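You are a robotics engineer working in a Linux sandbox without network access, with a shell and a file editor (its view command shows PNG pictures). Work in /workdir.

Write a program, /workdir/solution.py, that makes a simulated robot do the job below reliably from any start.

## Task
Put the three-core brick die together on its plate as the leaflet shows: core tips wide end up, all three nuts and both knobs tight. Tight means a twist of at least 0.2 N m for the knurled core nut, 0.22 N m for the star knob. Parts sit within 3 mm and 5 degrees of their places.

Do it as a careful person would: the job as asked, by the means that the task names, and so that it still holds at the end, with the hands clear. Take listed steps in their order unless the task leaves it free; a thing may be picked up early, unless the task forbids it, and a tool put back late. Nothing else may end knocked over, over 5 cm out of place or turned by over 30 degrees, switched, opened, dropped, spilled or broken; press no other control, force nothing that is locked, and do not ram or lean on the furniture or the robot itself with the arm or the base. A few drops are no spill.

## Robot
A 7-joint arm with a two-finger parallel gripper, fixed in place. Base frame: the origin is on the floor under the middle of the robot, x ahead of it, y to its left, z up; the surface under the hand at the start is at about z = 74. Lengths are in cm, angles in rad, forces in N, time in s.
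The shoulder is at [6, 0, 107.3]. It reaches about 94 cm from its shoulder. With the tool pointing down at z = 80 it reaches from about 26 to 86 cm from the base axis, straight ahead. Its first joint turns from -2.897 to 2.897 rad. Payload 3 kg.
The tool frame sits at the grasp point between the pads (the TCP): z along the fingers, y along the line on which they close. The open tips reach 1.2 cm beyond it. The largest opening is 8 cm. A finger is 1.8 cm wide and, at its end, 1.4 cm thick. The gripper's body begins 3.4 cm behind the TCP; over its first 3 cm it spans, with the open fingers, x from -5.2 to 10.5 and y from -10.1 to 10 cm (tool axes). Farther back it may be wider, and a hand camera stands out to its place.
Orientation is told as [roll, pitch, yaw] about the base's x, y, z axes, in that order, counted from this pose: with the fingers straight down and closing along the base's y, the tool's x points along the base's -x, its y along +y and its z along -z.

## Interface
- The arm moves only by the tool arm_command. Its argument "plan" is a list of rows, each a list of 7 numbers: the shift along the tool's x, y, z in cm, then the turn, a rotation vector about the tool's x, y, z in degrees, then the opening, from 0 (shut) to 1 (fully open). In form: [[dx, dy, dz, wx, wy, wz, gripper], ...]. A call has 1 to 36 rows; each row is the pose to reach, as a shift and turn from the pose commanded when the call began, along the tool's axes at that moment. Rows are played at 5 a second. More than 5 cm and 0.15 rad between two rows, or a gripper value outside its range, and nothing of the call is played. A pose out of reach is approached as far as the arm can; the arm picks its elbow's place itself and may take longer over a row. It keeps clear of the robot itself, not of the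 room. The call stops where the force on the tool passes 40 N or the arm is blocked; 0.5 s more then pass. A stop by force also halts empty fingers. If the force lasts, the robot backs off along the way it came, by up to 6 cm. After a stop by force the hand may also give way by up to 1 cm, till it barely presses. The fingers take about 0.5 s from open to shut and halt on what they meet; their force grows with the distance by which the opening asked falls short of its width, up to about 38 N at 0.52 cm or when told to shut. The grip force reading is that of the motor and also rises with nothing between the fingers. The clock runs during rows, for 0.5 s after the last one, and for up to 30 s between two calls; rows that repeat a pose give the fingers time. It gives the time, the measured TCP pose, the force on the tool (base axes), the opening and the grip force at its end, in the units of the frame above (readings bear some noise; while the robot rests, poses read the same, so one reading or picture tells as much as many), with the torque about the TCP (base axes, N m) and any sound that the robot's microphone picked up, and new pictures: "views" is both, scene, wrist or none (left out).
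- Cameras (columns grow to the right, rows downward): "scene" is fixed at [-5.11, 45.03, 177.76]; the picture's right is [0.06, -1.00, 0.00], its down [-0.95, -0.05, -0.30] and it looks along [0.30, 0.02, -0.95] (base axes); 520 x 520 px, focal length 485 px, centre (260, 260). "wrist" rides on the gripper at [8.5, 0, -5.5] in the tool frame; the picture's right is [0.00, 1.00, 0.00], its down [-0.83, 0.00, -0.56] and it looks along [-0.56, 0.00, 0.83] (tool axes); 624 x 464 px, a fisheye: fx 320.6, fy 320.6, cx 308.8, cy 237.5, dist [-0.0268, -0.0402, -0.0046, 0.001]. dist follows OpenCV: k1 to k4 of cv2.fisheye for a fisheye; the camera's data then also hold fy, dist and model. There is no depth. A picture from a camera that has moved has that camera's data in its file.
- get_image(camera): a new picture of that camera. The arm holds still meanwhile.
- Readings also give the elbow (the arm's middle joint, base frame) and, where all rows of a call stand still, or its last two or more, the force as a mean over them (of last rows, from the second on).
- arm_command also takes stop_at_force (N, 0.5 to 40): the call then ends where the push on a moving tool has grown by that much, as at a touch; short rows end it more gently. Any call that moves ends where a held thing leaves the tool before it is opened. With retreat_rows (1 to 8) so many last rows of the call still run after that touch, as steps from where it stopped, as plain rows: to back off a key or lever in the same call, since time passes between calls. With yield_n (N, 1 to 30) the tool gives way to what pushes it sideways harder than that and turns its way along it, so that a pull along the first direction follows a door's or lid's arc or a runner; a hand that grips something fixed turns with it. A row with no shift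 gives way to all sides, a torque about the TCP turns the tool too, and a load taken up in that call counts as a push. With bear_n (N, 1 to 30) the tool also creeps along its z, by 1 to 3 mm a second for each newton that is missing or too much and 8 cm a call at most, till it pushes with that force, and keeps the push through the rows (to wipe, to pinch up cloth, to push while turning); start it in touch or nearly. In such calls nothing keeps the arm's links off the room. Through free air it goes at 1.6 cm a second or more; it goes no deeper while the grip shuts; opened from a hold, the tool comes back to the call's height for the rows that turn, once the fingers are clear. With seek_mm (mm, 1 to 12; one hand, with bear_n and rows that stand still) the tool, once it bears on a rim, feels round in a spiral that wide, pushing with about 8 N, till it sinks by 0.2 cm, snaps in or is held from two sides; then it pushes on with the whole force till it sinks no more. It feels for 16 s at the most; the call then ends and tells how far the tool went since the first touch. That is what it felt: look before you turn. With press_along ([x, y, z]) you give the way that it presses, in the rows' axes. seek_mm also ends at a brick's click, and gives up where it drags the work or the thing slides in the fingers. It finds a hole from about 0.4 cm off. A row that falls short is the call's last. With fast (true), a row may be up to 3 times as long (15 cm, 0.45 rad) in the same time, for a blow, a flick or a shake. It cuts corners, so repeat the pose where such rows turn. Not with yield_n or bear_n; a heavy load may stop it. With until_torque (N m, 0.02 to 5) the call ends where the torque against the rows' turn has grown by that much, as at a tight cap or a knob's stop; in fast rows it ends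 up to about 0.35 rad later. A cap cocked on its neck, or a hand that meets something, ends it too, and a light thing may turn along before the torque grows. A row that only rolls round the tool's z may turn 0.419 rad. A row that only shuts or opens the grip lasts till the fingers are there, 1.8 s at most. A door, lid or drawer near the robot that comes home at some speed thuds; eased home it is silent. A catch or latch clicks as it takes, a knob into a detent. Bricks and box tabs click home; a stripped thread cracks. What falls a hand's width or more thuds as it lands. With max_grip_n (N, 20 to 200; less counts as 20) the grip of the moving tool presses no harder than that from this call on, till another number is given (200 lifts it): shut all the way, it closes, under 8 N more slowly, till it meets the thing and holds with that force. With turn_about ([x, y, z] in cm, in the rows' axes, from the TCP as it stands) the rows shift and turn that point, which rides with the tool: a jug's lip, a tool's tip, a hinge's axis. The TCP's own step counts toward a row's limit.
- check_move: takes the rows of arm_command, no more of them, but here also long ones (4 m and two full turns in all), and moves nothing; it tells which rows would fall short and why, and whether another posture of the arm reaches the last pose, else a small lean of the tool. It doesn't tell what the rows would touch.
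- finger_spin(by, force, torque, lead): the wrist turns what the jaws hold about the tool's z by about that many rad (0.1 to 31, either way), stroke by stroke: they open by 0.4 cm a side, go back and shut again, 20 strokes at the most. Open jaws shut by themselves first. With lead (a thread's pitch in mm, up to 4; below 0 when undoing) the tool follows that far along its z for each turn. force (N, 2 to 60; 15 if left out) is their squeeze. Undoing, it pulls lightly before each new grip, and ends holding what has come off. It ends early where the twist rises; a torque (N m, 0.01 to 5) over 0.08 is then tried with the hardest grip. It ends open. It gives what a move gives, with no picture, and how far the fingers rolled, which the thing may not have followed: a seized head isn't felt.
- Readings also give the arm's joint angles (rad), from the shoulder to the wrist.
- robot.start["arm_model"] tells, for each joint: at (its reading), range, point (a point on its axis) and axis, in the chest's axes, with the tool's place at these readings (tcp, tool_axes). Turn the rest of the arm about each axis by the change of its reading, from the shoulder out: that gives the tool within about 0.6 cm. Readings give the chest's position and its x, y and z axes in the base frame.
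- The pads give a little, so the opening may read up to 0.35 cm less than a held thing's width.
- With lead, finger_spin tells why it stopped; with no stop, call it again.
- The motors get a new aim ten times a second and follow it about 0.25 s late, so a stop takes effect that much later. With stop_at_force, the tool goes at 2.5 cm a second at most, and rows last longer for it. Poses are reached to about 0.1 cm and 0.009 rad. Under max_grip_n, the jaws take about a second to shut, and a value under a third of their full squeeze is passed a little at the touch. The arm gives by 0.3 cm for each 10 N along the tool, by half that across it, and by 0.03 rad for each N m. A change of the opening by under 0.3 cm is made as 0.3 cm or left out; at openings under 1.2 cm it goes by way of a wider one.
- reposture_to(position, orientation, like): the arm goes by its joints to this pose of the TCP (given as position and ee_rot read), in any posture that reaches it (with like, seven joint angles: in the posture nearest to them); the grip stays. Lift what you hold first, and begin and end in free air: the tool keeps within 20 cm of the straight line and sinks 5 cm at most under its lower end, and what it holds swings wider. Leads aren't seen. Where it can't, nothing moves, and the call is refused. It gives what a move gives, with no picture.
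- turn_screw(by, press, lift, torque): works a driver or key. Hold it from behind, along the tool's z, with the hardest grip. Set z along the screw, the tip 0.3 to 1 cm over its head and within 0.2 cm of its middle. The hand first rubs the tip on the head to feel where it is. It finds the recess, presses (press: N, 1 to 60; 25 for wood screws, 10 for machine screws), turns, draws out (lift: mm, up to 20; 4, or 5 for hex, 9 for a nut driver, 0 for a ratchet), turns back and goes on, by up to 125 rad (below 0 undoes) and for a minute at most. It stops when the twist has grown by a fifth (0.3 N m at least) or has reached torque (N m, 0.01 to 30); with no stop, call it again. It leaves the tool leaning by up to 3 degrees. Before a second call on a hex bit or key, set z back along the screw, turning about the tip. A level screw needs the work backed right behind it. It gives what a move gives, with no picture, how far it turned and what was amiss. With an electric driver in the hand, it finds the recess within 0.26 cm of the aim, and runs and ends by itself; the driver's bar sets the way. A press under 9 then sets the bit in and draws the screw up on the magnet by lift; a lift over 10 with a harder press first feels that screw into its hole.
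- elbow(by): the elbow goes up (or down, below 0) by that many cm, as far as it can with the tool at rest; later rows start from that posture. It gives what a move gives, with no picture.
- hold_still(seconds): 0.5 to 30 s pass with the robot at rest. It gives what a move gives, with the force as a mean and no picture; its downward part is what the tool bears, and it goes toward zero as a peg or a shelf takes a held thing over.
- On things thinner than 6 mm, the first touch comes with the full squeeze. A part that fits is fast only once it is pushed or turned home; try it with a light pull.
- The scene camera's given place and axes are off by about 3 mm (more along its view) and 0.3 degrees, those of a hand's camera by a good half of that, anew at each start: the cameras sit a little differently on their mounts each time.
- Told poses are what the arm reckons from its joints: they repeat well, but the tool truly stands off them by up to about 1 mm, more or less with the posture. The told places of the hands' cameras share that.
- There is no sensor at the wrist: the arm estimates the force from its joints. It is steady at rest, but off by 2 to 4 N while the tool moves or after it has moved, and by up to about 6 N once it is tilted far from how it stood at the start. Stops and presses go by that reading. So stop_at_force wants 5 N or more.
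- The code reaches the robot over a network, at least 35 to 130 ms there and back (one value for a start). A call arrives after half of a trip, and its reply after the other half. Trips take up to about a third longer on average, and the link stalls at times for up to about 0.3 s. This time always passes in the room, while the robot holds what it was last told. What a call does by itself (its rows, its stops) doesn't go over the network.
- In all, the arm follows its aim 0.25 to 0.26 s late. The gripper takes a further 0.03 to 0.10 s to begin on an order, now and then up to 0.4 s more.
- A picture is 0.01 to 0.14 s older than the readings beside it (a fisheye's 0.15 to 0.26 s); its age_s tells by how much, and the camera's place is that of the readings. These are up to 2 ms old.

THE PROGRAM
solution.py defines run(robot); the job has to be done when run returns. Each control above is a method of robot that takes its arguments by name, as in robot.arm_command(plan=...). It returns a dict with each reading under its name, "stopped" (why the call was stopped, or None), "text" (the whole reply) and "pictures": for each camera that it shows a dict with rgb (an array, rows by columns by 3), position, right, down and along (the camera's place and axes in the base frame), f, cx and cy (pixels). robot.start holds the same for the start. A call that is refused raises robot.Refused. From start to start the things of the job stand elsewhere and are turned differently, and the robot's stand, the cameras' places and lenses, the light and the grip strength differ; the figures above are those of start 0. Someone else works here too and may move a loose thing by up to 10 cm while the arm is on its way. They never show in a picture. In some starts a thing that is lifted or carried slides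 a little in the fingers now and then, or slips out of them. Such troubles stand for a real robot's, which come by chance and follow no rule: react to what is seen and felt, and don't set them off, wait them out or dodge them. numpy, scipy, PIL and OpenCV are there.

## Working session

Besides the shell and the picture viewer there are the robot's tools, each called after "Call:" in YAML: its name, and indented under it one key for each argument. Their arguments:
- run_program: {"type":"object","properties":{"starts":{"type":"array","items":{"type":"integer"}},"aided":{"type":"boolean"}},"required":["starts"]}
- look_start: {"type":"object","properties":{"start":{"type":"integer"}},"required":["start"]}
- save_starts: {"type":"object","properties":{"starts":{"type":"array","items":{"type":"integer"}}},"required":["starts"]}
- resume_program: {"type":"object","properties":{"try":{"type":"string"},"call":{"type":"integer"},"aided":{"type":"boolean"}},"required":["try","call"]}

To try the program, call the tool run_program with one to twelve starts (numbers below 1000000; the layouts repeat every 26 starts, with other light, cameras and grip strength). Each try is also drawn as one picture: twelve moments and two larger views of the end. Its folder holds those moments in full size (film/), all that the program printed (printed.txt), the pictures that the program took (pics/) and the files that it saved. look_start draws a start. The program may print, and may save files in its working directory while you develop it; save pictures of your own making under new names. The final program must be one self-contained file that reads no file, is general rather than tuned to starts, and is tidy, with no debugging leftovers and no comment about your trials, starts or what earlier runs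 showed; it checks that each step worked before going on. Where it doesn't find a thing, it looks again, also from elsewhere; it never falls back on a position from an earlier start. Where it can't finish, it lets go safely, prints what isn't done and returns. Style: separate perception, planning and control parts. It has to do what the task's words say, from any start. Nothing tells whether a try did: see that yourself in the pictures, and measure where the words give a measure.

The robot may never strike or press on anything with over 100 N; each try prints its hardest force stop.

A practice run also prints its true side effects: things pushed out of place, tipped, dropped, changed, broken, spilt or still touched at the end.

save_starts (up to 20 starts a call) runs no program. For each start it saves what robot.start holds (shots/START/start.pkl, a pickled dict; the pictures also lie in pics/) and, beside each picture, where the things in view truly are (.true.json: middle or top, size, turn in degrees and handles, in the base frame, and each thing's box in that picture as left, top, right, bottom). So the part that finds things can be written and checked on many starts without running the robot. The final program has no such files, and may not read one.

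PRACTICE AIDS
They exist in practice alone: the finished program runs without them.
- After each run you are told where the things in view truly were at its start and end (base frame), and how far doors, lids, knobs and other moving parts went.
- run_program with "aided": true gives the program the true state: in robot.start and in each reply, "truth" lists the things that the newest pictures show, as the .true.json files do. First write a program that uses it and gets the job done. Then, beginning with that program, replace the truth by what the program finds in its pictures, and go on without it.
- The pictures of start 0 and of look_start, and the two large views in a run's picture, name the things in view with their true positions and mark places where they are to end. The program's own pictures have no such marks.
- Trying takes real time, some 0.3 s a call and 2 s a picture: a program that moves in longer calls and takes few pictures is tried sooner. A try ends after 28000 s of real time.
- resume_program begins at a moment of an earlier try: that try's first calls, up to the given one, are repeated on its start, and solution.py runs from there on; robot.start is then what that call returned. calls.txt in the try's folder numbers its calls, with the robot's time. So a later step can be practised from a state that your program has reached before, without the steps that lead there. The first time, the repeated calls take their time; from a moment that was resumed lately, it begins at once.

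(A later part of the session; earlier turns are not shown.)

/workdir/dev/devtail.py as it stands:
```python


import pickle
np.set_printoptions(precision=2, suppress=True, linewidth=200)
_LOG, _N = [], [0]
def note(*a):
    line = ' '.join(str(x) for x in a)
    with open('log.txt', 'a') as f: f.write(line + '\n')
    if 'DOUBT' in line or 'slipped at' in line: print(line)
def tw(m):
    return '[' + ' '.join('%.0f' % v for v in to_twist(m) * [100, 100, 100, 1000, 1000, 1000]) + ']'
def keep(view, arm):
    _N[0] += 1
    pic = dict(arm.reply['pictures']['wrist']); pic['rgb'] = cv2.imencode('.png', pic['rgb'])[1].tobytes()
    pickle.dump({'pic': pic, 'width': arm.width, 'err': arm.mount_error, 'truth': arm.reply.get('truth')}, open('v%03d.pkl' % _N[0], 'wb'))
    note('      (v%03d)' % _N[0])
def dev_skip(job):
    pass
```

```bash
cd /workdir; ls; ls runs; cat build.sh; wc -l src/* dev/*; ls runs/009_start0 | head -50
```

```text
build.sh
dev
pics
runs
shots
solution.py
src
start0
tmp
003_start0
004_start0
005_start0
006_start3
007_start1
007_start11
007_start15
007_start18
007_start19
007_start2
007_start20
007_start21
007_start3
007_start4
007_start8
007_start9
008_start8
009_start0
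009_start19
009_start3
009_start8
#!/bin/bash
# build.sh dev [extra files] | final
cd /workdir
if [ "$1" = final ]; then cat src/[0-9]*.py | grep -v '#dev$' > solution.py
else shift; cat src/[0-9]*.py dev/devtail.py "$@" > solution.py; fi
python -c "import solution"
  100 src/10_head.py
  190 src/20_shapes.py
   37 src/25_kit.py
  215 src/30_vision.py
  199 src/35_search.py
   98 src/40_bench.py
  267 src/45_plan.py
  114 src/50_arm.py
  276 src/60_job.py
   42 dev/base.py
   32 dev/cam.py
   27 dev/dbg.py
   18 dev/devtail.py
   72 dev/dims.py
   23 dev/exp1.py
   28 dev/exp2.py
   70 dev/exp3.py
   24 dev/exp3b.py
   11 dev/exp4.py
   16 dev/sheet.py
   18 dev/t_col.py
   20 dev/t_detect.py
   17 dev/t_leaf.py
   16 dev/t_plan.py
   18 dev/t_stat.py
   19 dev/t_surv.py
   15 dev/tri.py
   24 dev/x_probe.py
 2006 total
calls.txt
film
film.png
log.txt
pics
printed.txt
solution.py
v001.pkl
v002.pkl
v003.pkl
v004.pkl
v005.pkl
v006.pkl
v007.pkl
v008.pkl
v009.pkl
v010.pkl
v011.pkl
v012.pkl
v013.pkl
v014.pkl
v015.pkl
v016.pkl
v017.pkl
v018.pkl
v019.pkl
v020.pkl
v021.pkl
v022.pkl
v023.pkl
v024.pkl
v025.pkl
v026.pkl
v027.pkl
v028.pkl
v029.pkl
v030.pkl
v031.pkl
v032.pkl
v033.pkl
v034.pkl
v035.pkl
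v036.pkl
v037.pkl
v038.pkl
v039.pkl
v040.pkl
v041.pkl
v042.pkl
v043.pkl
```

```bash
cd /workdir; cat src/10_head.py src/20_shapes.py src/25_kit.py
```

```text
"""Assembles the three-core brick die in the order of its leaflet.

Perception fits edge models of the plate and the parts to the pictures, planning
chooses parts, grips and paths, and control moves the arm and checks each step.
Lengths are in cm, angles in rad, forces in N; a pose is a 4 x 4 matrix.
"""
import math
from dataclasses import dataclass
from itertools import product

import cv2
import numpy as np
from scipy.spatial.transform import Rotation

# =============================================================================
# Poses
# =============================================================================

TOOL_DOWN = np.diag([-1.0, 1.0, -1.0])
TOOL_DOWN_POSE = np.diag([-1.0, 1.0, -1.0, 1.0])


def pose(position=(0, 0, 0), rotation=None):
    matrix = np.eye(4)
    matrix[:3, 3] = position
    if rotation is not None:
        matrix[:3, :3] = rotation
    return matrix


def turn(vector):
    return Rotation.from_rotvec(vector).as_matrix()


def flat_pose(x, y, z, yaw=0.0):
    return pose((x, y, z), turn((0, 0, yaw)))


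def hand_pose(position, yaw, lean=0.0, roll=0.0):
    """The tool pointing down, its camera facing along yaw, its fingers leaning back by lean."""
    return pose(position, turn((0, 0, yaw)) @ turn((roll, 0, 0)) @ turn((0, lean, 0)) @ TOOL_DOWN)


def from_twist(twist):
    return pose(twist[:3], turn(twist[3:]))


def to_twist(matrix):
    return np.r_[matrix[:3, 3], Rotation.from_matrix(matrix[:3, :3]).as_rotvec()]


def inverse(matrix):
    rotation = matrix[:3, :3].T
    return pose(-rotation @ matrix[:3, 3], rotation)


def apply(matrix, points):
    return np.asarray(points, float) @ matrix[:3, :3].T + matrix[:3, 3]


def shifted(matrix, shift):
    return pose(shift) @ matrix


def raised(matrix, height):
    return shifted(matrix, (0, 0, height))


def yaw_of(matrix):
    return math.atan2(matrix[1, 0], matrix[0, 0])


def hand_angles(tool):
    """The yaw, lean and roll of a tool pose, as hand_pose takes them."""
    yaw, roll, lean = Rotation.from_matrix(tool[:3, :3] @ TOOL_DOWN).as_euler("ZXY")
    return np.array([yaw, lean, roll])


def heading(yaw):
    return np.array([math.cos(yaw), math.sin(yaw), 0.0])


def wrap(angle, period=2 * math.pi):
    return (angle + period / 2) % period - period / 2


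def distance(first, second):
    """The distance between two places as seen from above."""
    return math.hypot(first[0] - second[0], first[1] - second[1])


def tilt_of(matrix):
    """The angle between a pose's z axis and the vertical, up or down."""
    return math.acos(min(1.0, abs(matrix[2, 2])))


def unit(vectors):
    return vectors / (np.linalg.norm(vectors, axis=-1, keepdims=True) + 1e-12)


# =============================================================================
# The kit: each part has its origin in the middle of its underside, x along it
# =============================================================================

TABLE_Z = 74.0
PLATE_HEIGHT = 2.2
NOTCH_DEPTH = 1.3
WALL_X, WALL_Y = 13.6, 6.9
CORE_PITCH = 7.2
ROD_TOP = 6.2
DOWEL_HEIGHT = 1.4
CORNER_PIN_HEIGHT = 3.9
LINER_X, DOWEL_SPAN = 6.675, 4.0
STUD_HEIGHT = 5.0
POST_HEIGHT = 2.9
LEAFLET_SIDE, LEAFLET_SLOPE = 29.7, math.radians(62)


class Shape:
    """A rigid thing: sharp edges to look for, and convex solids that hide what lies behind."""

    def __init__(self):
        self.points = np.zeros((0, 3))
        self.tangents = np.zeros((0, 3))
        self.groups = np.zeros(0, int)
        self.cones = []
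        self.solids = []
        self.hulls = []

    def add_edge(self, points, tangents):
        group = self.groups.max(initial=-1) + 1
        self.points = np.vstack([self.points, points])
        self.tangents = np.vstack([self.tangents, unit(np.broadcast_to(tangents, points.shape))])
        self.groups = np.r_[self.groups, np.full(len(points), group)]

    def add_line(self, start, end):
        start, end = np.array(start, float), np.array(end, float)
        length = np.linalg.norm(end - start)
        count = int(np.clip(length / 0.25, 5, 12 + length * 1.5))
        share = np.linspace(0.15, length - 0.15, count)[:, None] / length
        self.add_edge(start + share * (end - start), end - start)

    def add_outline(self, corners, z):
        for start, end in zip(corners, corners[1:] + corners[:1]):
            self.add_line((*start, z), (*end, z))

    def add_ring(self, x, y, z, radius, lobes=0, depth=0.0):
        count = int(12 + 16 * radius)
        angle = np.arange(count) * 2 * math.pi / count

        def rim(a):
            r = radius + depth * np.cos(lobes * a)
            return np.c_[x + r * np.cos(a), y + r * np.sin(a), np.full(count, z)]

        self.add_edge(rim(angle), rim(angle + 0.01) - rim(angle - 0.01))

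    def add_block(self, low, high, edges=True):
        (x0, y0, z0), (x1, y1, z1) = low, high
        self.solids.append(np.c_[np.vstack([np.eye(3), -np.eye(3)]), [x1, y1, z1, -x0, -y0, -z0]])
        self.hulls.append(np.array(list(product(*zip(low, high))), float))
        if edges:
            corners = [(x0, y0), (x1, y0), (x1, y1), (x0, y1)]
            self.add_outline(corners, z1)
            self.add_outline(corners, z0)
            for corner in corners:
                self.add_line((*corner, z0), (*corner, z1))

    def add_cone(self, x, y, z0, z1, r0, r1=None, outline=True):
        r1 = r0 if r1 is None else r1
        angle = np.arange(10) * math.pi / 5
        slope = (r1 - r0) / (z1 - z0)
        normals = np.c_[np.cos(angle), np.sin(angle), np.full(10, -slope)]
        sides = np.c_[normals, normals @ (x, y, z0) + 0.95 * r0] / math.hypot(1, slope)
        self.solids.append(np.vstack([sides, (0, 0, 1, z1), (0, 0, -1, -z0)]))
        self.hulls.append(np.vstack([normals * (r, r, 0) + (x, y, z) for z, r in ((z0, r0), (z1, r1))]))
        if outline:
            self.cones.append((x, y, z0, z1, r0, r1))

    def add_pin(self, x, y, z0, z1, radius, tip_radius):
        self.add_cone(x, y, z0, z1 - 0.15, radius)
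        if tip_radius > 0.2:
            self.add_ring(x, y, z1, tip_radius)

    def edges_from(self, eye):
        """The sharp edges, and the outlines of the round faces as seen from eye."""
        points, tangents, groups = [self.points], [self.tangents], [self.groups]
        for x, y, z0, z1, r0, r1 in self.cones:
            radius_at_eye = r0 + (r1 - r0) * (eye[2] - z0) / (z1 - z0)
            ratio = radius_at_eye / (math.hypot(eye[0] - x, eye[1] - y) + 1e-9)
            if abs(ratio) > 0.95:
                continue
            share = np.linspace(0.15, 0.85, int(3 + 1.5 * (z1 - z0)))[:, None]
            for side in (-1, 1):
                out = heading(math.atan2(eye[1] - y, eye[0] - x) + side * math.acos(ratio))
                start, end = (x, y, z0) + r0 * out, (x, y, z1) + r1 * out
                points.append(start + share * (end - start))
                tangents.append(np.tile(unit(end - start), (len(share), 1)))
                groups.append(np.full(len(share), groups[-1].max() + 1))
        return np.vstack(points), np.vstack(tangents), np.concatenate(groups)

    def hides(self, eye, points, margin):
        """Which points lie behind this shape, grown by margin, as seen from eye."""
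        hidden = np.zeros(len(points), bool)
        rays = points - eye
        for planes in self.solids:
            room = planes[:, 3] + margin - planes[:, :3] @ eye
            rate = rays @ planes[:, :3].T
            rate[np.abs(rate) < 1e-9] = 1e-9
            crossing = room / rate
            enter = np.where(rate < 0, crossing, 0.0).max(axis=1).clip(0)
            leave = np.where(rate > 0, crossing, 1.0).min(axis=1).clip(max=1)
            hidden |= enter < leave
        return hidden


def plate_shape():
    shape, top = Shape(), PLATE_HEIGHT
    floor = top - NOTCH_DEPTH
    outer = [(-17, -9), (17, -9), (17, 9), (-17, 9)]
    half = [(12.7, -6), (12.7, -0.87), (14.57, -0.87), (14.57, 0.87), (12.7, 0.87), (12.7, 6)]
    shape.add_outline(outer, top)
    shape.add_outline(half + [(-x, -y) for x, y in half], top)
    for s in (-1, 1):
        def block(x0, x1, y0, y1, z0, z1, edges=False):
            corners = np.array([(s * x0, s * y0, z0), (s * x1, s * y1, z1)])
            shape.add_block(corners.min(axis=0), corners.max(axis=0), edges)

        block(-17, 17, 6, 9, 0, top)
        block(12.7, 17, 0.87, 9, 0, top)
        block(12.7, 17, -9, -0.87, 0, top)
        block(14.57, 17, -9, 9, 0, top)
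        block(12.7, 17, -9, 9, 0, floor)
        block(-0.63, 0.63, 6.03, 7.77, top, top + POST_HEIGHT, edges=True)
        shape.add_pin(0, s * WALL_Y, top + POST_HEIGHT, top + STUD_HEIGHT, 0.4, 0.3)
        for t in (-1, 1):
            shape.add_ring(t * 15.7, s * 7.5, top, 0.5)
            shape.add_pin(t * WALL_X, s * WALL_Y, top, top + CORNER_PIN_HEIGHT, 0.29, 0.15)
            for x in (LINER_X - DOWEL_SPAN, LINER_X + DOWEL_SPAN):
                shape.add_pin(t * x, s * WALL_Y, top, top + DOWEL_HEIGHT, 0.29, 0.15)
    return shape


def bar_shape(length, width, height, holes=(), rods=()):
    shape = Shape()
    shape.add_block((-length / 2, -width / 2, 0), (length / 2, width / 2, height))
    for x, radius in holes:
        shape.add_ring(x, 0, height, radius)
        shape.add_ring(x, 0, 0, radius)
    for x in rods:
        shape.add_pin(x, 0, height, ROD_TOP, 0.4, 0.3)
    return shape


def round_shape(profile, bore, lobes=0, depth=0.0):
    """A turned part with a bore, from its (height, radius) profile."""
    shape = Shape()
    for z, radius in (profile[-1], profile[0]):
        shape.add_ring(0, 0, z, radius, lobes, depth)
        shape.add_ring(0, 0, z, bore)
    for (z0, r0), (z1, r1) in zip(profile, profile[1:]):
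        shape.add_cone(0, 0, z0, z1, r0 - depth, r1 - depth, outline=not lobes)
    return shape


def leaflet_shape(length):
    """A sheet that leans back from its foot, as a flight of narrow steps."""
    shape = Shape()
    for y in np.arange(0, LEAFLET_SIDE * math.cos(LEAFLET_SLOPE), 0.5):
        top = (y + 0.5) * math.tan(LEAFLET_SLOPE) + 1
        shape.add_block((-length / 2, y, 0), (length / 2, y + 2, top), edges=False)
    return shape


def finger_blocks(opening):
    blocks = []
    for y0, y1, z0, z1, x in ((0, 1.45, -0.9, 1.1, 0.9), (0.9, 2.1, -2.2, -0.9, 1.0),
                              (0.9, 2.7, -3.4, -1.6, 1.05)):
        y0, y1 = y0 + opening / 2, y1 + opening / 2
        blocks += [((-x, y0, z0), (x, y1, z1)), ((-x, -y1, z0), (x, -y0, z1))]
    return blocks


def hand_shape(opening):
    """What the wrist camera sees of the gripper, in the tool frame."""
    shape = Shape()
    for low, high in [((-3.0, -10, -9), (2.2, 10, -3.4)), *finger_blocks(opening)]:
        shape.add_block(low, high, edges=False)
    return shape


@dataclass(eq=False)
class Kind:
    """One sort of part: its model, its body's size, and how it is gripped."""
    name: str
    shape: Shape
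    colour: str
    size: tuple
    period: float = math.pi
    grip_z: float = 0.0
    grip_width: float = 0.0

    @property
    def round(self):
        return self.size[0] == self.size[1]


PLATE = Kind("plate", plate_shape(), "grey", (34, 18, PLATE_HEIGHT))
LEAFLET = Kind("leaflet", leaflet_shape(44), "grey", (42, 1, 0), period=2 * math.pi)
BRIDGE = Kind("core bridge", bar_shape(29, 1.6, 1.2, rods=(-CORE_PITCH, 0, CORE_PITCH)),
              "grey", (29, 1.6, 1.2), grip_z=4.6, grip_width=0.8)
SLEEVE = Kind("core sleeve", round_shape([(0, 0.9), (1.8, 0.9)], 0.44),
              "black", (1.8, 1.8, 1.8), period=0, grip_z=2.0, grip_width=1.8)
TIP = Kind("core tip", round_shape([(0, 1.08), (1.0, 1.7), (2.2, 1.7)], 0.44),
           "grey", (3.4, 3.4, 2.2), period=0, grip_z=1.9, grip_width=3.4)
NUT = Kind("core nut", round_shape([(0, 1.32), (1.3, 1.32)], 0.42),
           "brass", (2.7, 2.7, 1.3), period=0, grip_z=1.35, grip_width=2.7)
SHORT_LINER = Kind("short liner", bar_shape(11.9, 1.8, 3, [(-DOWEL_SPAN, 0.35), (DOWEL_SPAN, 0.35)]),
                   "grey", (11.9, 1.8, 3), grip_z=2.7, grip_width=1.8)
LONG_LINER = Kind("long liner", bar_shape(15.6, 1.8, 3, [(-WALL_Y, 0.35), (WALL_Y, 0.35)]),
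                  "grey", (15.6, 1.8, 3), grip_z=2.7, grip_width=1.8)
CLAMP = Kind("clamp bar", bar_shape(29, 1.8, 1, [(-WALL_X, 0.35), (0, 0.45), (WALL_X, 0.35)]),
             "blue", (29, 1.8, 1), grip_z=1.35, grip_width=1.8)
KNOB = Kind("star knob", round_shape([(0, 1.66), (1.5, 1.66)], 0.42, lobes=6, depth=0.13),
            "red", (3.4, 3.4, 1.5), period=math.pi / 3, grip_z=1.4, grip_width=3.3)
PARTS = (BRIDGE, SLEEVE, TIP, NUT, SHORT_LINER, LONG_LINER, CLAMP, KNOB)
```

```bash
cd /workdir; cat src/30_vision.py src/35_search.py
```

```text
# =============================================================================
# Perception: pictures and edge fitting
# =============================================================================

CAMERA_MOUNT = pose((8.505, 0.0, -5.375), turn((0, -0.5978, 0)) @ turn((0, 0, math.pi / 2)))
FISHEYE_LIMIT = 1.0


class View:
    """A picture with its camera; for the wrist camera also the tool that carries it."""

    def __init__(self, picture, opening=None, mount_error=None):
        self.rgb = picture["rgb"]
        self.focal = np.array([picture["f"], picture.get("fy", picture["f"])])
        self.centre = np.array([picture["cx"], picture["cy"]])
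        self.dist = picture.get("dist")
        axes = np.array([picture["right"], picture["down"], picture["along"]], float).T
        self.told = pose(picture["position"], Rotation.from_matrix(axes).as_matrix())
        self.tool = None if opening is None else self.told @ inverse(CAMERA_MOUNT)
        self.hand = [] if opening is None else [(hand_shape(opening), self.tool)]
        self.image = cv2.GaussianBlur(self.rgb.astype(np.float32), (0, 0), 0.6)
        self.correct(np.zeros(6) if mount_error is None else mount_error)

    def correct(self, mount_error):
        self.pose = self.told @ from_twist(mount_error)
        self.eye = self.pose[:3, 3]

    def _stretch(self, angle):
        square = angle * angle
        k = self.dist
        return 1 + square * (k[0] + square * (k[1] + square * (k[2] + square * k[3])))

    def project(self, points):
        local = (np.asarray(points, float) - self.eye) @ self.pose[:3, :3]
        if self.dist is None:
            scale = 1 / np.maximum(local[..., 2], 1e-3)
        else:
            radius = np.hypot(local[..., 0], local[..., 1]) + 1e-9
            angle = np.arctan2(radius, local[..., 2]).clip(max=1.3)
            scale = angle * self._stretch(angle) / radius
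        return local[..., :2] * scale[..., None] * self.focal + self.centre

    def rays(self, pixels):
        plane = (np.asarray(pixels, float) - self.centre) / self.focal
        radius = np.linalg.norm(plane, axis=-1, keepdims=True) + 1e-9
        if self.dist is None:
            angle = np.arctan(radius)
        else:
            angle = radius
            for _ in range(12):
                angle = (radius / self._stretch(angle)).clip(max=1.3)
        local = np.concatenate([plane / radius * np.sin(angle), np.cos(angle)], axis=-1)
        return local @ self.pose[:3, :3].T

    def in_frame(self, pixels, border=4):
        size = np.array(self.rgb.shape[1::-1])
        inside = ((pixels > border) & (pixels < size - 1 - border)).all(axis=-1)
        if self.dist is not None:
            radius = np.linalg.norm(pixels - self.centre, axis=-1)
            inside &= radius < FISHEYE_LIMIT * self._stretch(FISHEYE_LIMIT) * self.focal[0] - border
        return inside

    def sees(self, points, others=(), margin=0.1):
        """Which points are in the picture and behind neither the hand nor the other things."""
        seen = self.in_frame(self.project(points))
        for shape, place in [*self.hand, *others]:
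            back = inverse(place)
            seen[seen] = ~shape.hides(apply(back, self.eye), apply(back, points[seen]), margin)
        return seen

    def on_level(self, pixels, z):
        """Where the rays of these pixels come down to the height z."""
        rays = self.rays(pixels)
        return self.eye + rays * (z - self.eye[2]) / rays[..., 2:].clip(max=-0.05)

    def clear_pixels(self, others, floor):
        """A mask of the pixels that show the floor level, not the hand or one of the others."""
        rows, columns = self.rgb.shape[:2]
        pixels = np.stack(np.meshgrid(np.arange(1.5, columns, 4), np.arange(1.5, rows, 4)), axis=-1)
        seen = self.sees(self.on_level(pixels.reshape(-1, 2), floor), others, margin=0.0)
        return cv2.resize(seen.reshape(pixels.shape[:2]).astype(np.float32), (columns, rows)) > 0.5

    def sample(self, pixels, image=None):
        pixels = np.asarray(pixels, np.float32)
        rows = pixels.reshape(-1, pixels.shape[-2], 2)
        image = self.image if image is None else image
        values = cv2.remap(image, rows, None, cv2.INTER_LINEAR, borderMode=cv2.BORDER_REPLICATE)
        return values.reshape(pixels.shape[:-1] + image.shape[2:])


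@dataclass
class Edges:
    """Model edge points in one view, with the picture's edges that were found beside them."""
    view: View
    local: np.ndarray
    groups: np.ndarray
    pixels: np.ndarray
    normals: np.ndarray
    offsets: np.ndarray = None
    strength: np.ndarray = None

    def misses(self, place):
        """The distances in pixels to the found edges, and their slopes by the points' shifts."""
        world = apply(place, self.local)
        pixels = self.view.project(world)
        slopes = [((self.view.project(world + 0.01 * axis) - pixels) * self.normals).sum(1) / 0.01
                  for axis in np.eye(3)]
        return ((pixels - self.pixels) * self.normals).sum(1) - self.offsets, np.array(slopes).T


def visible_edges(view, shape, place, others=()):
    eye = apply(inverse(place), view.eye)
    local, tangents, groups = shape.edges_from(eye)
    world = apply(place, local)
    pixels = view.project(world)
    along = (view.project(apply(place, local + 0.01 * tangents)) - pixels) / 0.01
    scale = view.focal[0] / np.linalg.norm(world - view.eye, axis=1)
    keep = (np.linalg.norm(along, axis=1) > 0.25 * scale) & ~shape.hides(eye, local, -0.02)
    keep[keep] = view.sees(world[keep], others)
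    along = unit(along[keep])
    return Edges(view, local[keep], groups[keep], pixels[keep], np.c_[-along[:, 1], along[:, 0]])


def match_edges(view, shape, place, others, reach):
    """Looks across each visible model edge for the nearest clear step in colour."""
    edges = visible_edges(view, shape, place, others)
    if not len(edges.local):
        edges.offsets = edges.strength = np.zeros(0)
        return edges
    steps = np.arange(-reach - 1.5, reach + 1.75, 0.5)
    across = edges.pixels[:, None] + steps[:, None] * edges.normals[:, None]
    along = edges.normals[:, None, ::-1] * (1, -1)
    profile = sum(view.sample(across + k * along) for k in (-1, 0, 1)) / 3
    slope = np.linalg.norm(profile[:, 2:] - profile[:, :-2], axis=2)
    before, here, after = slope[:, :-2], slope[:, 1:-1], slope[:, 2:]
    contrast = here / (profile[:, 2:-2].mean(axis=2) + 40)
    closeness = np.exp(-0.5 * (steps[2:-2] / (0.7 * reach)) ** 2)
    merit = np.sqrt(contrast.clip(max=0.4)) * closeness * ((here >= before) & (here > after))
    pick = np.arange(len(merit)), merit.argmax(axis=1)
    curve = (2 * here - before - after)[pick].clip(1e-6)
    edges.offsets = steps[2:-2][pick[1]] + (0.25 * (after - before)[pick] / curve).clip(-0.25, 0.25)
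    edges.strength = ((contrast[pick] - 0.03) / 0.07).clip(0, 1) * (merit[pick] > 0)
    return edges


def robust_weights(edges, misses, reach):
    return edges.strength / (1 + (misses / (0.25 * reach)) ** 2) ** 2


def by_twist(slopes, points, frame):
    """Turns slopes by point shifts into slopes by a twist of frame that carries the points."""
    return np.c_[slopes @ frame[:3, :3], np.cross(points - frame[:3, 3], slopes) @ frame[:3, :3]]


@dataclass
class Fit:
    """A fitted pose, the share of its visible edges that was found, and its uncertainty."""
    pose: np.ndarray
    support: float
    count: int
    spread: np.ndarray
    edges: list


def fit_pose(views, shape, start, freedom, others=(), reaches=(8, 5, 3, 2, 2), frame=None):
    """Fits a pose to the views. freedom says how far it may go along and about each axis."""
    frame = start if frame is None else frame
    inner = inverse(frame) @ start
    prior = np.diag(1 / np.maximum(freedom, 1e-5) ** 2)
    twist = np.zeros(6)
    for reach in reaches:
        place = frame @ from_twist(twist) @ inner
        matches = [match_edges(view, shape, place, others, reach) for view in views]
        for _ in range(3):
            moved = frame @ from_twist(twist)
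            normal, pull = prior.copy(), -prior @ twist
            for edges in matches:
                misses, slopes = edges.misses(moved @ inner)
                rows = by_twist(slopes, apply(moved @ inner, edges.local), moved)
                weighted = rows.T * robust_weights(edges, misses, reach)
                normal += weighted @ rows
                pull -= weighted @ misses
            twist += np.linalg.solve(normal, pull)
    place = frame @ from_twist(twist) @ inner
    matches = [match_edges(view, shape, place, others, 2) for view in views]
    found = np.concatenate([edges.strength * (np.abs(edges.offsets) < 1.0) for edges in matches])
    support = float(found.mean()) if len(found) else 0.0
    return Fit(place, support, len(found), np.sqrt(np.diag(np.linalg.inv(normal))), matches)


def calibrate_mount(views, shape, place, others=()):
    """Finds how the wrist camera sits on its mount from views of one thing at several headings."""
    freedom = np.array([2, 2, 0.05, 0.001, 0.001, 0.1, 0.2, 0.2, 0.2, 0.004, 0.004, 0.004])
    prior = np.diag(10 / freedom ** 2)
    state = np.zeros(12)
    for reach in (8, 6, 4, 3, 2, 2):
        current = place @ from_twist(state[:6])
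        matches = [match_edges(view, shape, current, others, reach) for view in views]
        for _ in range(3):
            current = place @ from_twist(state[:6])
            normal, pull = prior.copy(), -prior @ state
            for edges in matches:
                misses, slopes = edges.misses(current)
                world = apply(current, edges.local)
                rows = np.c_[by_twist(slopes, world, current),
                             -by_twist(slopes, world, edges.view.pose)]
                weighted = rows.T * robust_weights(edges, misses, reach)
                normal += weighted @ rows
                pull -= weighted @ misses
            state += np.linalg.solve(normal, pull)
            for view in views:
                view.correct(state[6:])
    return state[6:], place @ from_twist(state[:6])


# =============================================================================
# Perception: finding things
# =============================================================================

UNKNOWN = np.float32(0.3)
LEAST_SCORE = 0.42


@dataclass(eq=False)
class Thing:
    kind: Kind
    pose: np.ndarray
    score: float = 0.0

    @property
    def place(self):
        return self.pose[:3, 3]

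    @property
    def model(self):
        return self.kind.shape, self.pose


def ramp(values, zero, one):
    return ((values - zero) / (one - zero)).clip(0, 1).astype(np.float32)


def colour_maps(view):
    """How well each pixel fits each colour of the kit, judged against the wooden table."""
    logs = np.log(view.image + 4)
    warm, red = logs[..., 0] - logs[..., 2], logs[..., 0] - logs[..., 1]
    wood = (warm > 0.2) & (warm < 1.0) & (red > 0.06) & (red < 0.45) & (logs[..., 0] > 3.5)
    if wood.any():
        warm, red = warm - np.median(warm[wood]), red - np.median(red[wood])
    light = logs.mean(axis=2)
    around = cv2.medianBlur(view.image.mean(axis=2).astype(np.uint8), 31)
    relative = light - np.log(around + 4.0)
    yellow = warm - 2.2 * red
    grey = ramp(warm, -0.15, -0.33) * ramp(warm, -1.0, -0.8) * ramp(red, 0.1, 0.0)
    return {
        "grey": grey * ramp(yellow, 0.35, 0.2),
        "black": np.maximum(grey * ramp(relative, 0.5, 0.2), ramp(relative, -0.2, -0.5)),
        "blue": ramp(warm, -0.7, -0.95),
        "red": ramp(red, 0.15, 0.3),
        "brass": ramp(yellow, 0.1, 0.25) * ramp(red, 0.2, 0.1),
    }


def probes(kind):
    """Points on a thing's top, and groups of points just outside it."""
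    length, width = kind.size[0] / 2, kind.size[1] / 2
    if kind is PLATE:
        xs, ys = np.linspace(-1, 1, 9), np.linspace(-1, 1, 5)

        def frame(x, y):
            return [[(x * t, s * y) for t in xs] for s in (-1, 1)] + \
                   [[(s * x, y * t) for t in ys] for s in (-1, 1)]

        inside = sum(frame(16.0, 8.1) + frame(13.6, 6.8), [])
        return np.array(inside), [np.array(group) for group in frame(18, 10) + frame(11.2, 4.4)]
    if kind is LEAFLET:
        rows = [np.array([(x, y) for x in np.linspace(1 - length, length - 1, 11)])
                for y in (-0.8, 0.5, 1.5)]
        ends = [np.array([(s * (length + d), 0.5) for d in (0.8, 2)]) for s in (-1, 1)]
        return np.vstack(rows[1:]), rows[:1] + ends
    if kind.round:
        circle = np.array([heading(k * math.pi / 6)[:2] for k in range(12)])
        inside = np.vstack([circle * (width - 0.3), circle[::2] * (width / 2 + 0.1)])
        return inside, np.split(circle * (width + 0.45), 4)
    xs = np.linspace(0.4 - length, length - 0.4, 9)
    inside = np.array([(x, s * (width - 0.4)) for x in xs for s in (-1, 1)])
    sides = [np.array([(x, s * (width + 0.6)) for x in xs]) for s in (-1, 1)]
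    ends = [np.array([(s * (length + d), 0) for d in (0.6, 1.0)]) for s in (-1, 1)]
    return inside, sides + ends


def colour_peaks(view, likeness, kind, floor, centre, radius, limit):
    """The places and headings at which a thing's outline best matches the colours."""
    step = 0.2 if kind.round else 0.35 if kind in PARTS else 0.6
    inside, outside = probes(kind)
    pad = int((math.hypot(*kind.size[:2]) / 2 + 2) / step)
    half = int(radius / step)
    axis = np.arange(-half - pad, half + pad + 1) * step
    xs, ys = np.meshgrid(centre[0] + axis, centre[1] + axis, indexing="ij")

    def plane(z):
        pixels = view.project(np.stack([xs, ys, np.full_like(xs, z)], axis=-1))
        values = np.where(view.in_frame(pixels), view.sample(pixels, likeness), UNKNOWN)
        return cv2.GaussianBlur(values, (0, 0), 0.5)

    def at(values, point, spin):
        i, j = np.round(spin @ point / step).astype(int) + pad
        return values[i:i + 2 * half + 1, j:j + 2 * half + 1]

    top, bottom = plane(floor + kind.size[2]), plane(floor)
    body, beside = 0.75 * top + 0.25 * bottom, np.minimum(top, bottom)
    best = np.full((2 * half + 1,) * 2, -1, np.float32)
    yaws = np.zeros_like(best)
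    for yaw in [0] if kind.round else np.arange(0, kind.period, 1.6 * step / kind.size[0]):
        spin = turn((0, 0, yaw))[:2, :2]
        groups = [sum(at(beside, p, spin) for p in group) / len(group) for group in outside]
        score = sum(at(body, p, spin) for p in inside) / len(inside)
        score -= 0.7 * sum(groups) / len(groups) + 0.3 * np.maximum.reduce(groups)
        yaws[score > best] = yaw
        best = np.maximum(best, score)
    window = np.ones((int(1.2 / step) | 1,) * 2, np.uint8)
    peaks = np.argwhere((best >= cv2.dilate(best, window)) & (best > 0.3))
    peaks = sorted(map(tuple, peaks), key=lambda peak: -best[peak])
    things = []
    for i, j in peaks:
        place = flat_pose(xs[i + pad, j + pad], ys[i + pad, j + pad], floor, yaws[i, j])
        thing = Thing(kind, place, float(best[i, j]))
        if len(things) < limit and not any(overlap(thing, other) for other in things):
            things.append(thing)
    return things


def overlap(first, second):
    """Whether the middle of either thing lies within the other."""
    for a, b in ((first, second), (second, first)):
        local = np.abs(apply(inverse(a.pose), b.place)[:2])
        if (local < np.array(a.kind.size[:2]) / 2 + 0.3).all():
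            if a.kind is not PLATE or b.kind is PLATE or (local > (12.7, 6)).any():
                return True
    return False


def refine(views, thing, others=(), slack=0.6):
    """Fits a thing that lies flat to the views, starting from several nearby poses."""
    kind = thing.kind
    view = views[-1]
    scale = view.focal[0] / np.linalg.norm(thing.place - view.eye)
    reach = float(np.clip(0.8 * slack * scale, 2, 10))
    starts = [(0, 0, 0)]
    if kind is KNOB:
        starts += [(0, 0, -0.35), (0, 0, 0.35)]
    elif slack > 0.3:
        starts += [(0, -slack, 0), (0, slack, 0)]
        starts += [(-slack, 0, 0), (slack, 0, 0)] if kind.round else []
    freedom = np.array([slack, slack, 0.03, 0, 0, 0.2 * bool(kind.period)])
    if kind is PLATE:
        freedom[2:5] = 0.3, 0.005, 0.005
    reaches = (reach, max(2, 0.6 * reach), max(2, 0.35 * reach), 2)
    fits = [fit_pose(views, kind.shape, thing.pose @ flat_pose(x, y, 0, yaw), freedom, others, reaches)
            for x, y, yaw in starts]
    return max(fits, key=lambda fit: fit.support)


def detect(view, kinds, centre, radius, others=(), known=(), floor=TABLE_Z):
    """The things of these kinds within radius of centre, best first; known ones get a bonus."""
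    colours, clear = colour_maps(view), view.clear_pixels(others, floor)
    found = []
    for kind in kinds:
        likeness = np.where(clear, colours[kind.colour], UNKNOWN)
        for thing in colour_peaks(view, likeness, kind, floor, centre, radius, 10):
            fit = refine([view], thing, others)
            expected = any(old.kind is kind and distance(old.place, fit.pose[:3, 3]) < 1 for old in known)
            if fit.count >= 15:
                found.append(Thing(kind, fit.pose, thing.score * fit.support + 0.12 * expected))
    kept = []
    for thing in sorted(found, key=lambda thing: -thing.score):
        if thing.score > LEAST_SCORE and not any(overlap(thing, other) for other in kept):
            kept.append(thing)
    return kept


def detect_leaflet(view, plate):
    """The leaflet's foot behind the plate, or None."""
    clear = view.clear_pixels([plate.model], TABLE_Z)
    likeness = np.where(clear, colour_maps(view)["grey"], UNKNOWN)
    peaks = colour_peaks(view, likeness, LEAFLET, TABLE_Z, apply(plate.pose, (0, 22, 0)), 15, 5)
    facing = [peak for peak in peaks if peak.pose[:3, 1] @ plate.pose[:3, 1] > 0.8]
    return facing[0] if facing else None


def share_seen(view, thing, others):
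    inside = probes(thing.kind)[0]
    top = np.c_[inside, np.full(len(inside), thing.kind.size[2])]
    return view.sees(apply(thing.pose, top), others).mean()


def fit_in_hand(view, kind, in_hand):
    """How a held part sits in the jaws: as believed, unless the picture shows that it has slid."""
    spins = [flat_pose(0, 0, 0, yaw) for yaw in ((0, -0.35, 0.35) if kind is KNOB else (0,))]
    swivel = 0.2 if kind is KNOB else 0.03 if kind is BRIDGE else 0.0 if kind.round else 0.003

    def best(slides, freedom, reaches):
        starts = [view.tool @ from_twist(slide) @ in_hand @ spin for slide in slides for spin in spins]
        fits = [fit_pose([view], kind.shape, start, np.array([*freedom, swivel]), (), reaches, view.tool)
                for start in starts]
        return max(fits, key=lambda fit: fit.support)

    firm = best([np.zeros(6)], (0.02, 0.03, 0.02, 0.005, 0.005), (4, 3, 2, 2))
    slides = [np.array([0, 0, z, 0, pitch, 0]) for z in (0, 0.3, 0.6) for pitch in (0, -0.08, 0.08)]
    loose = best(slides, (0.15, 0.03, 0.3, 0.01, 0.05), (8, 5, 3, 2, 2))
    note('      in hand', kind.name, 'firm %.2f' % firm.support, tw(inverse(view.tool) @ firm.pose @ inverse(in_hand)), 'loose %.2f' % loose.support, tw(inverse(view.tool) @ loose.pose @ inverse(in_hand)))  #dev
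    return loose if loose.support > firm.support + 0.1 else firm
```

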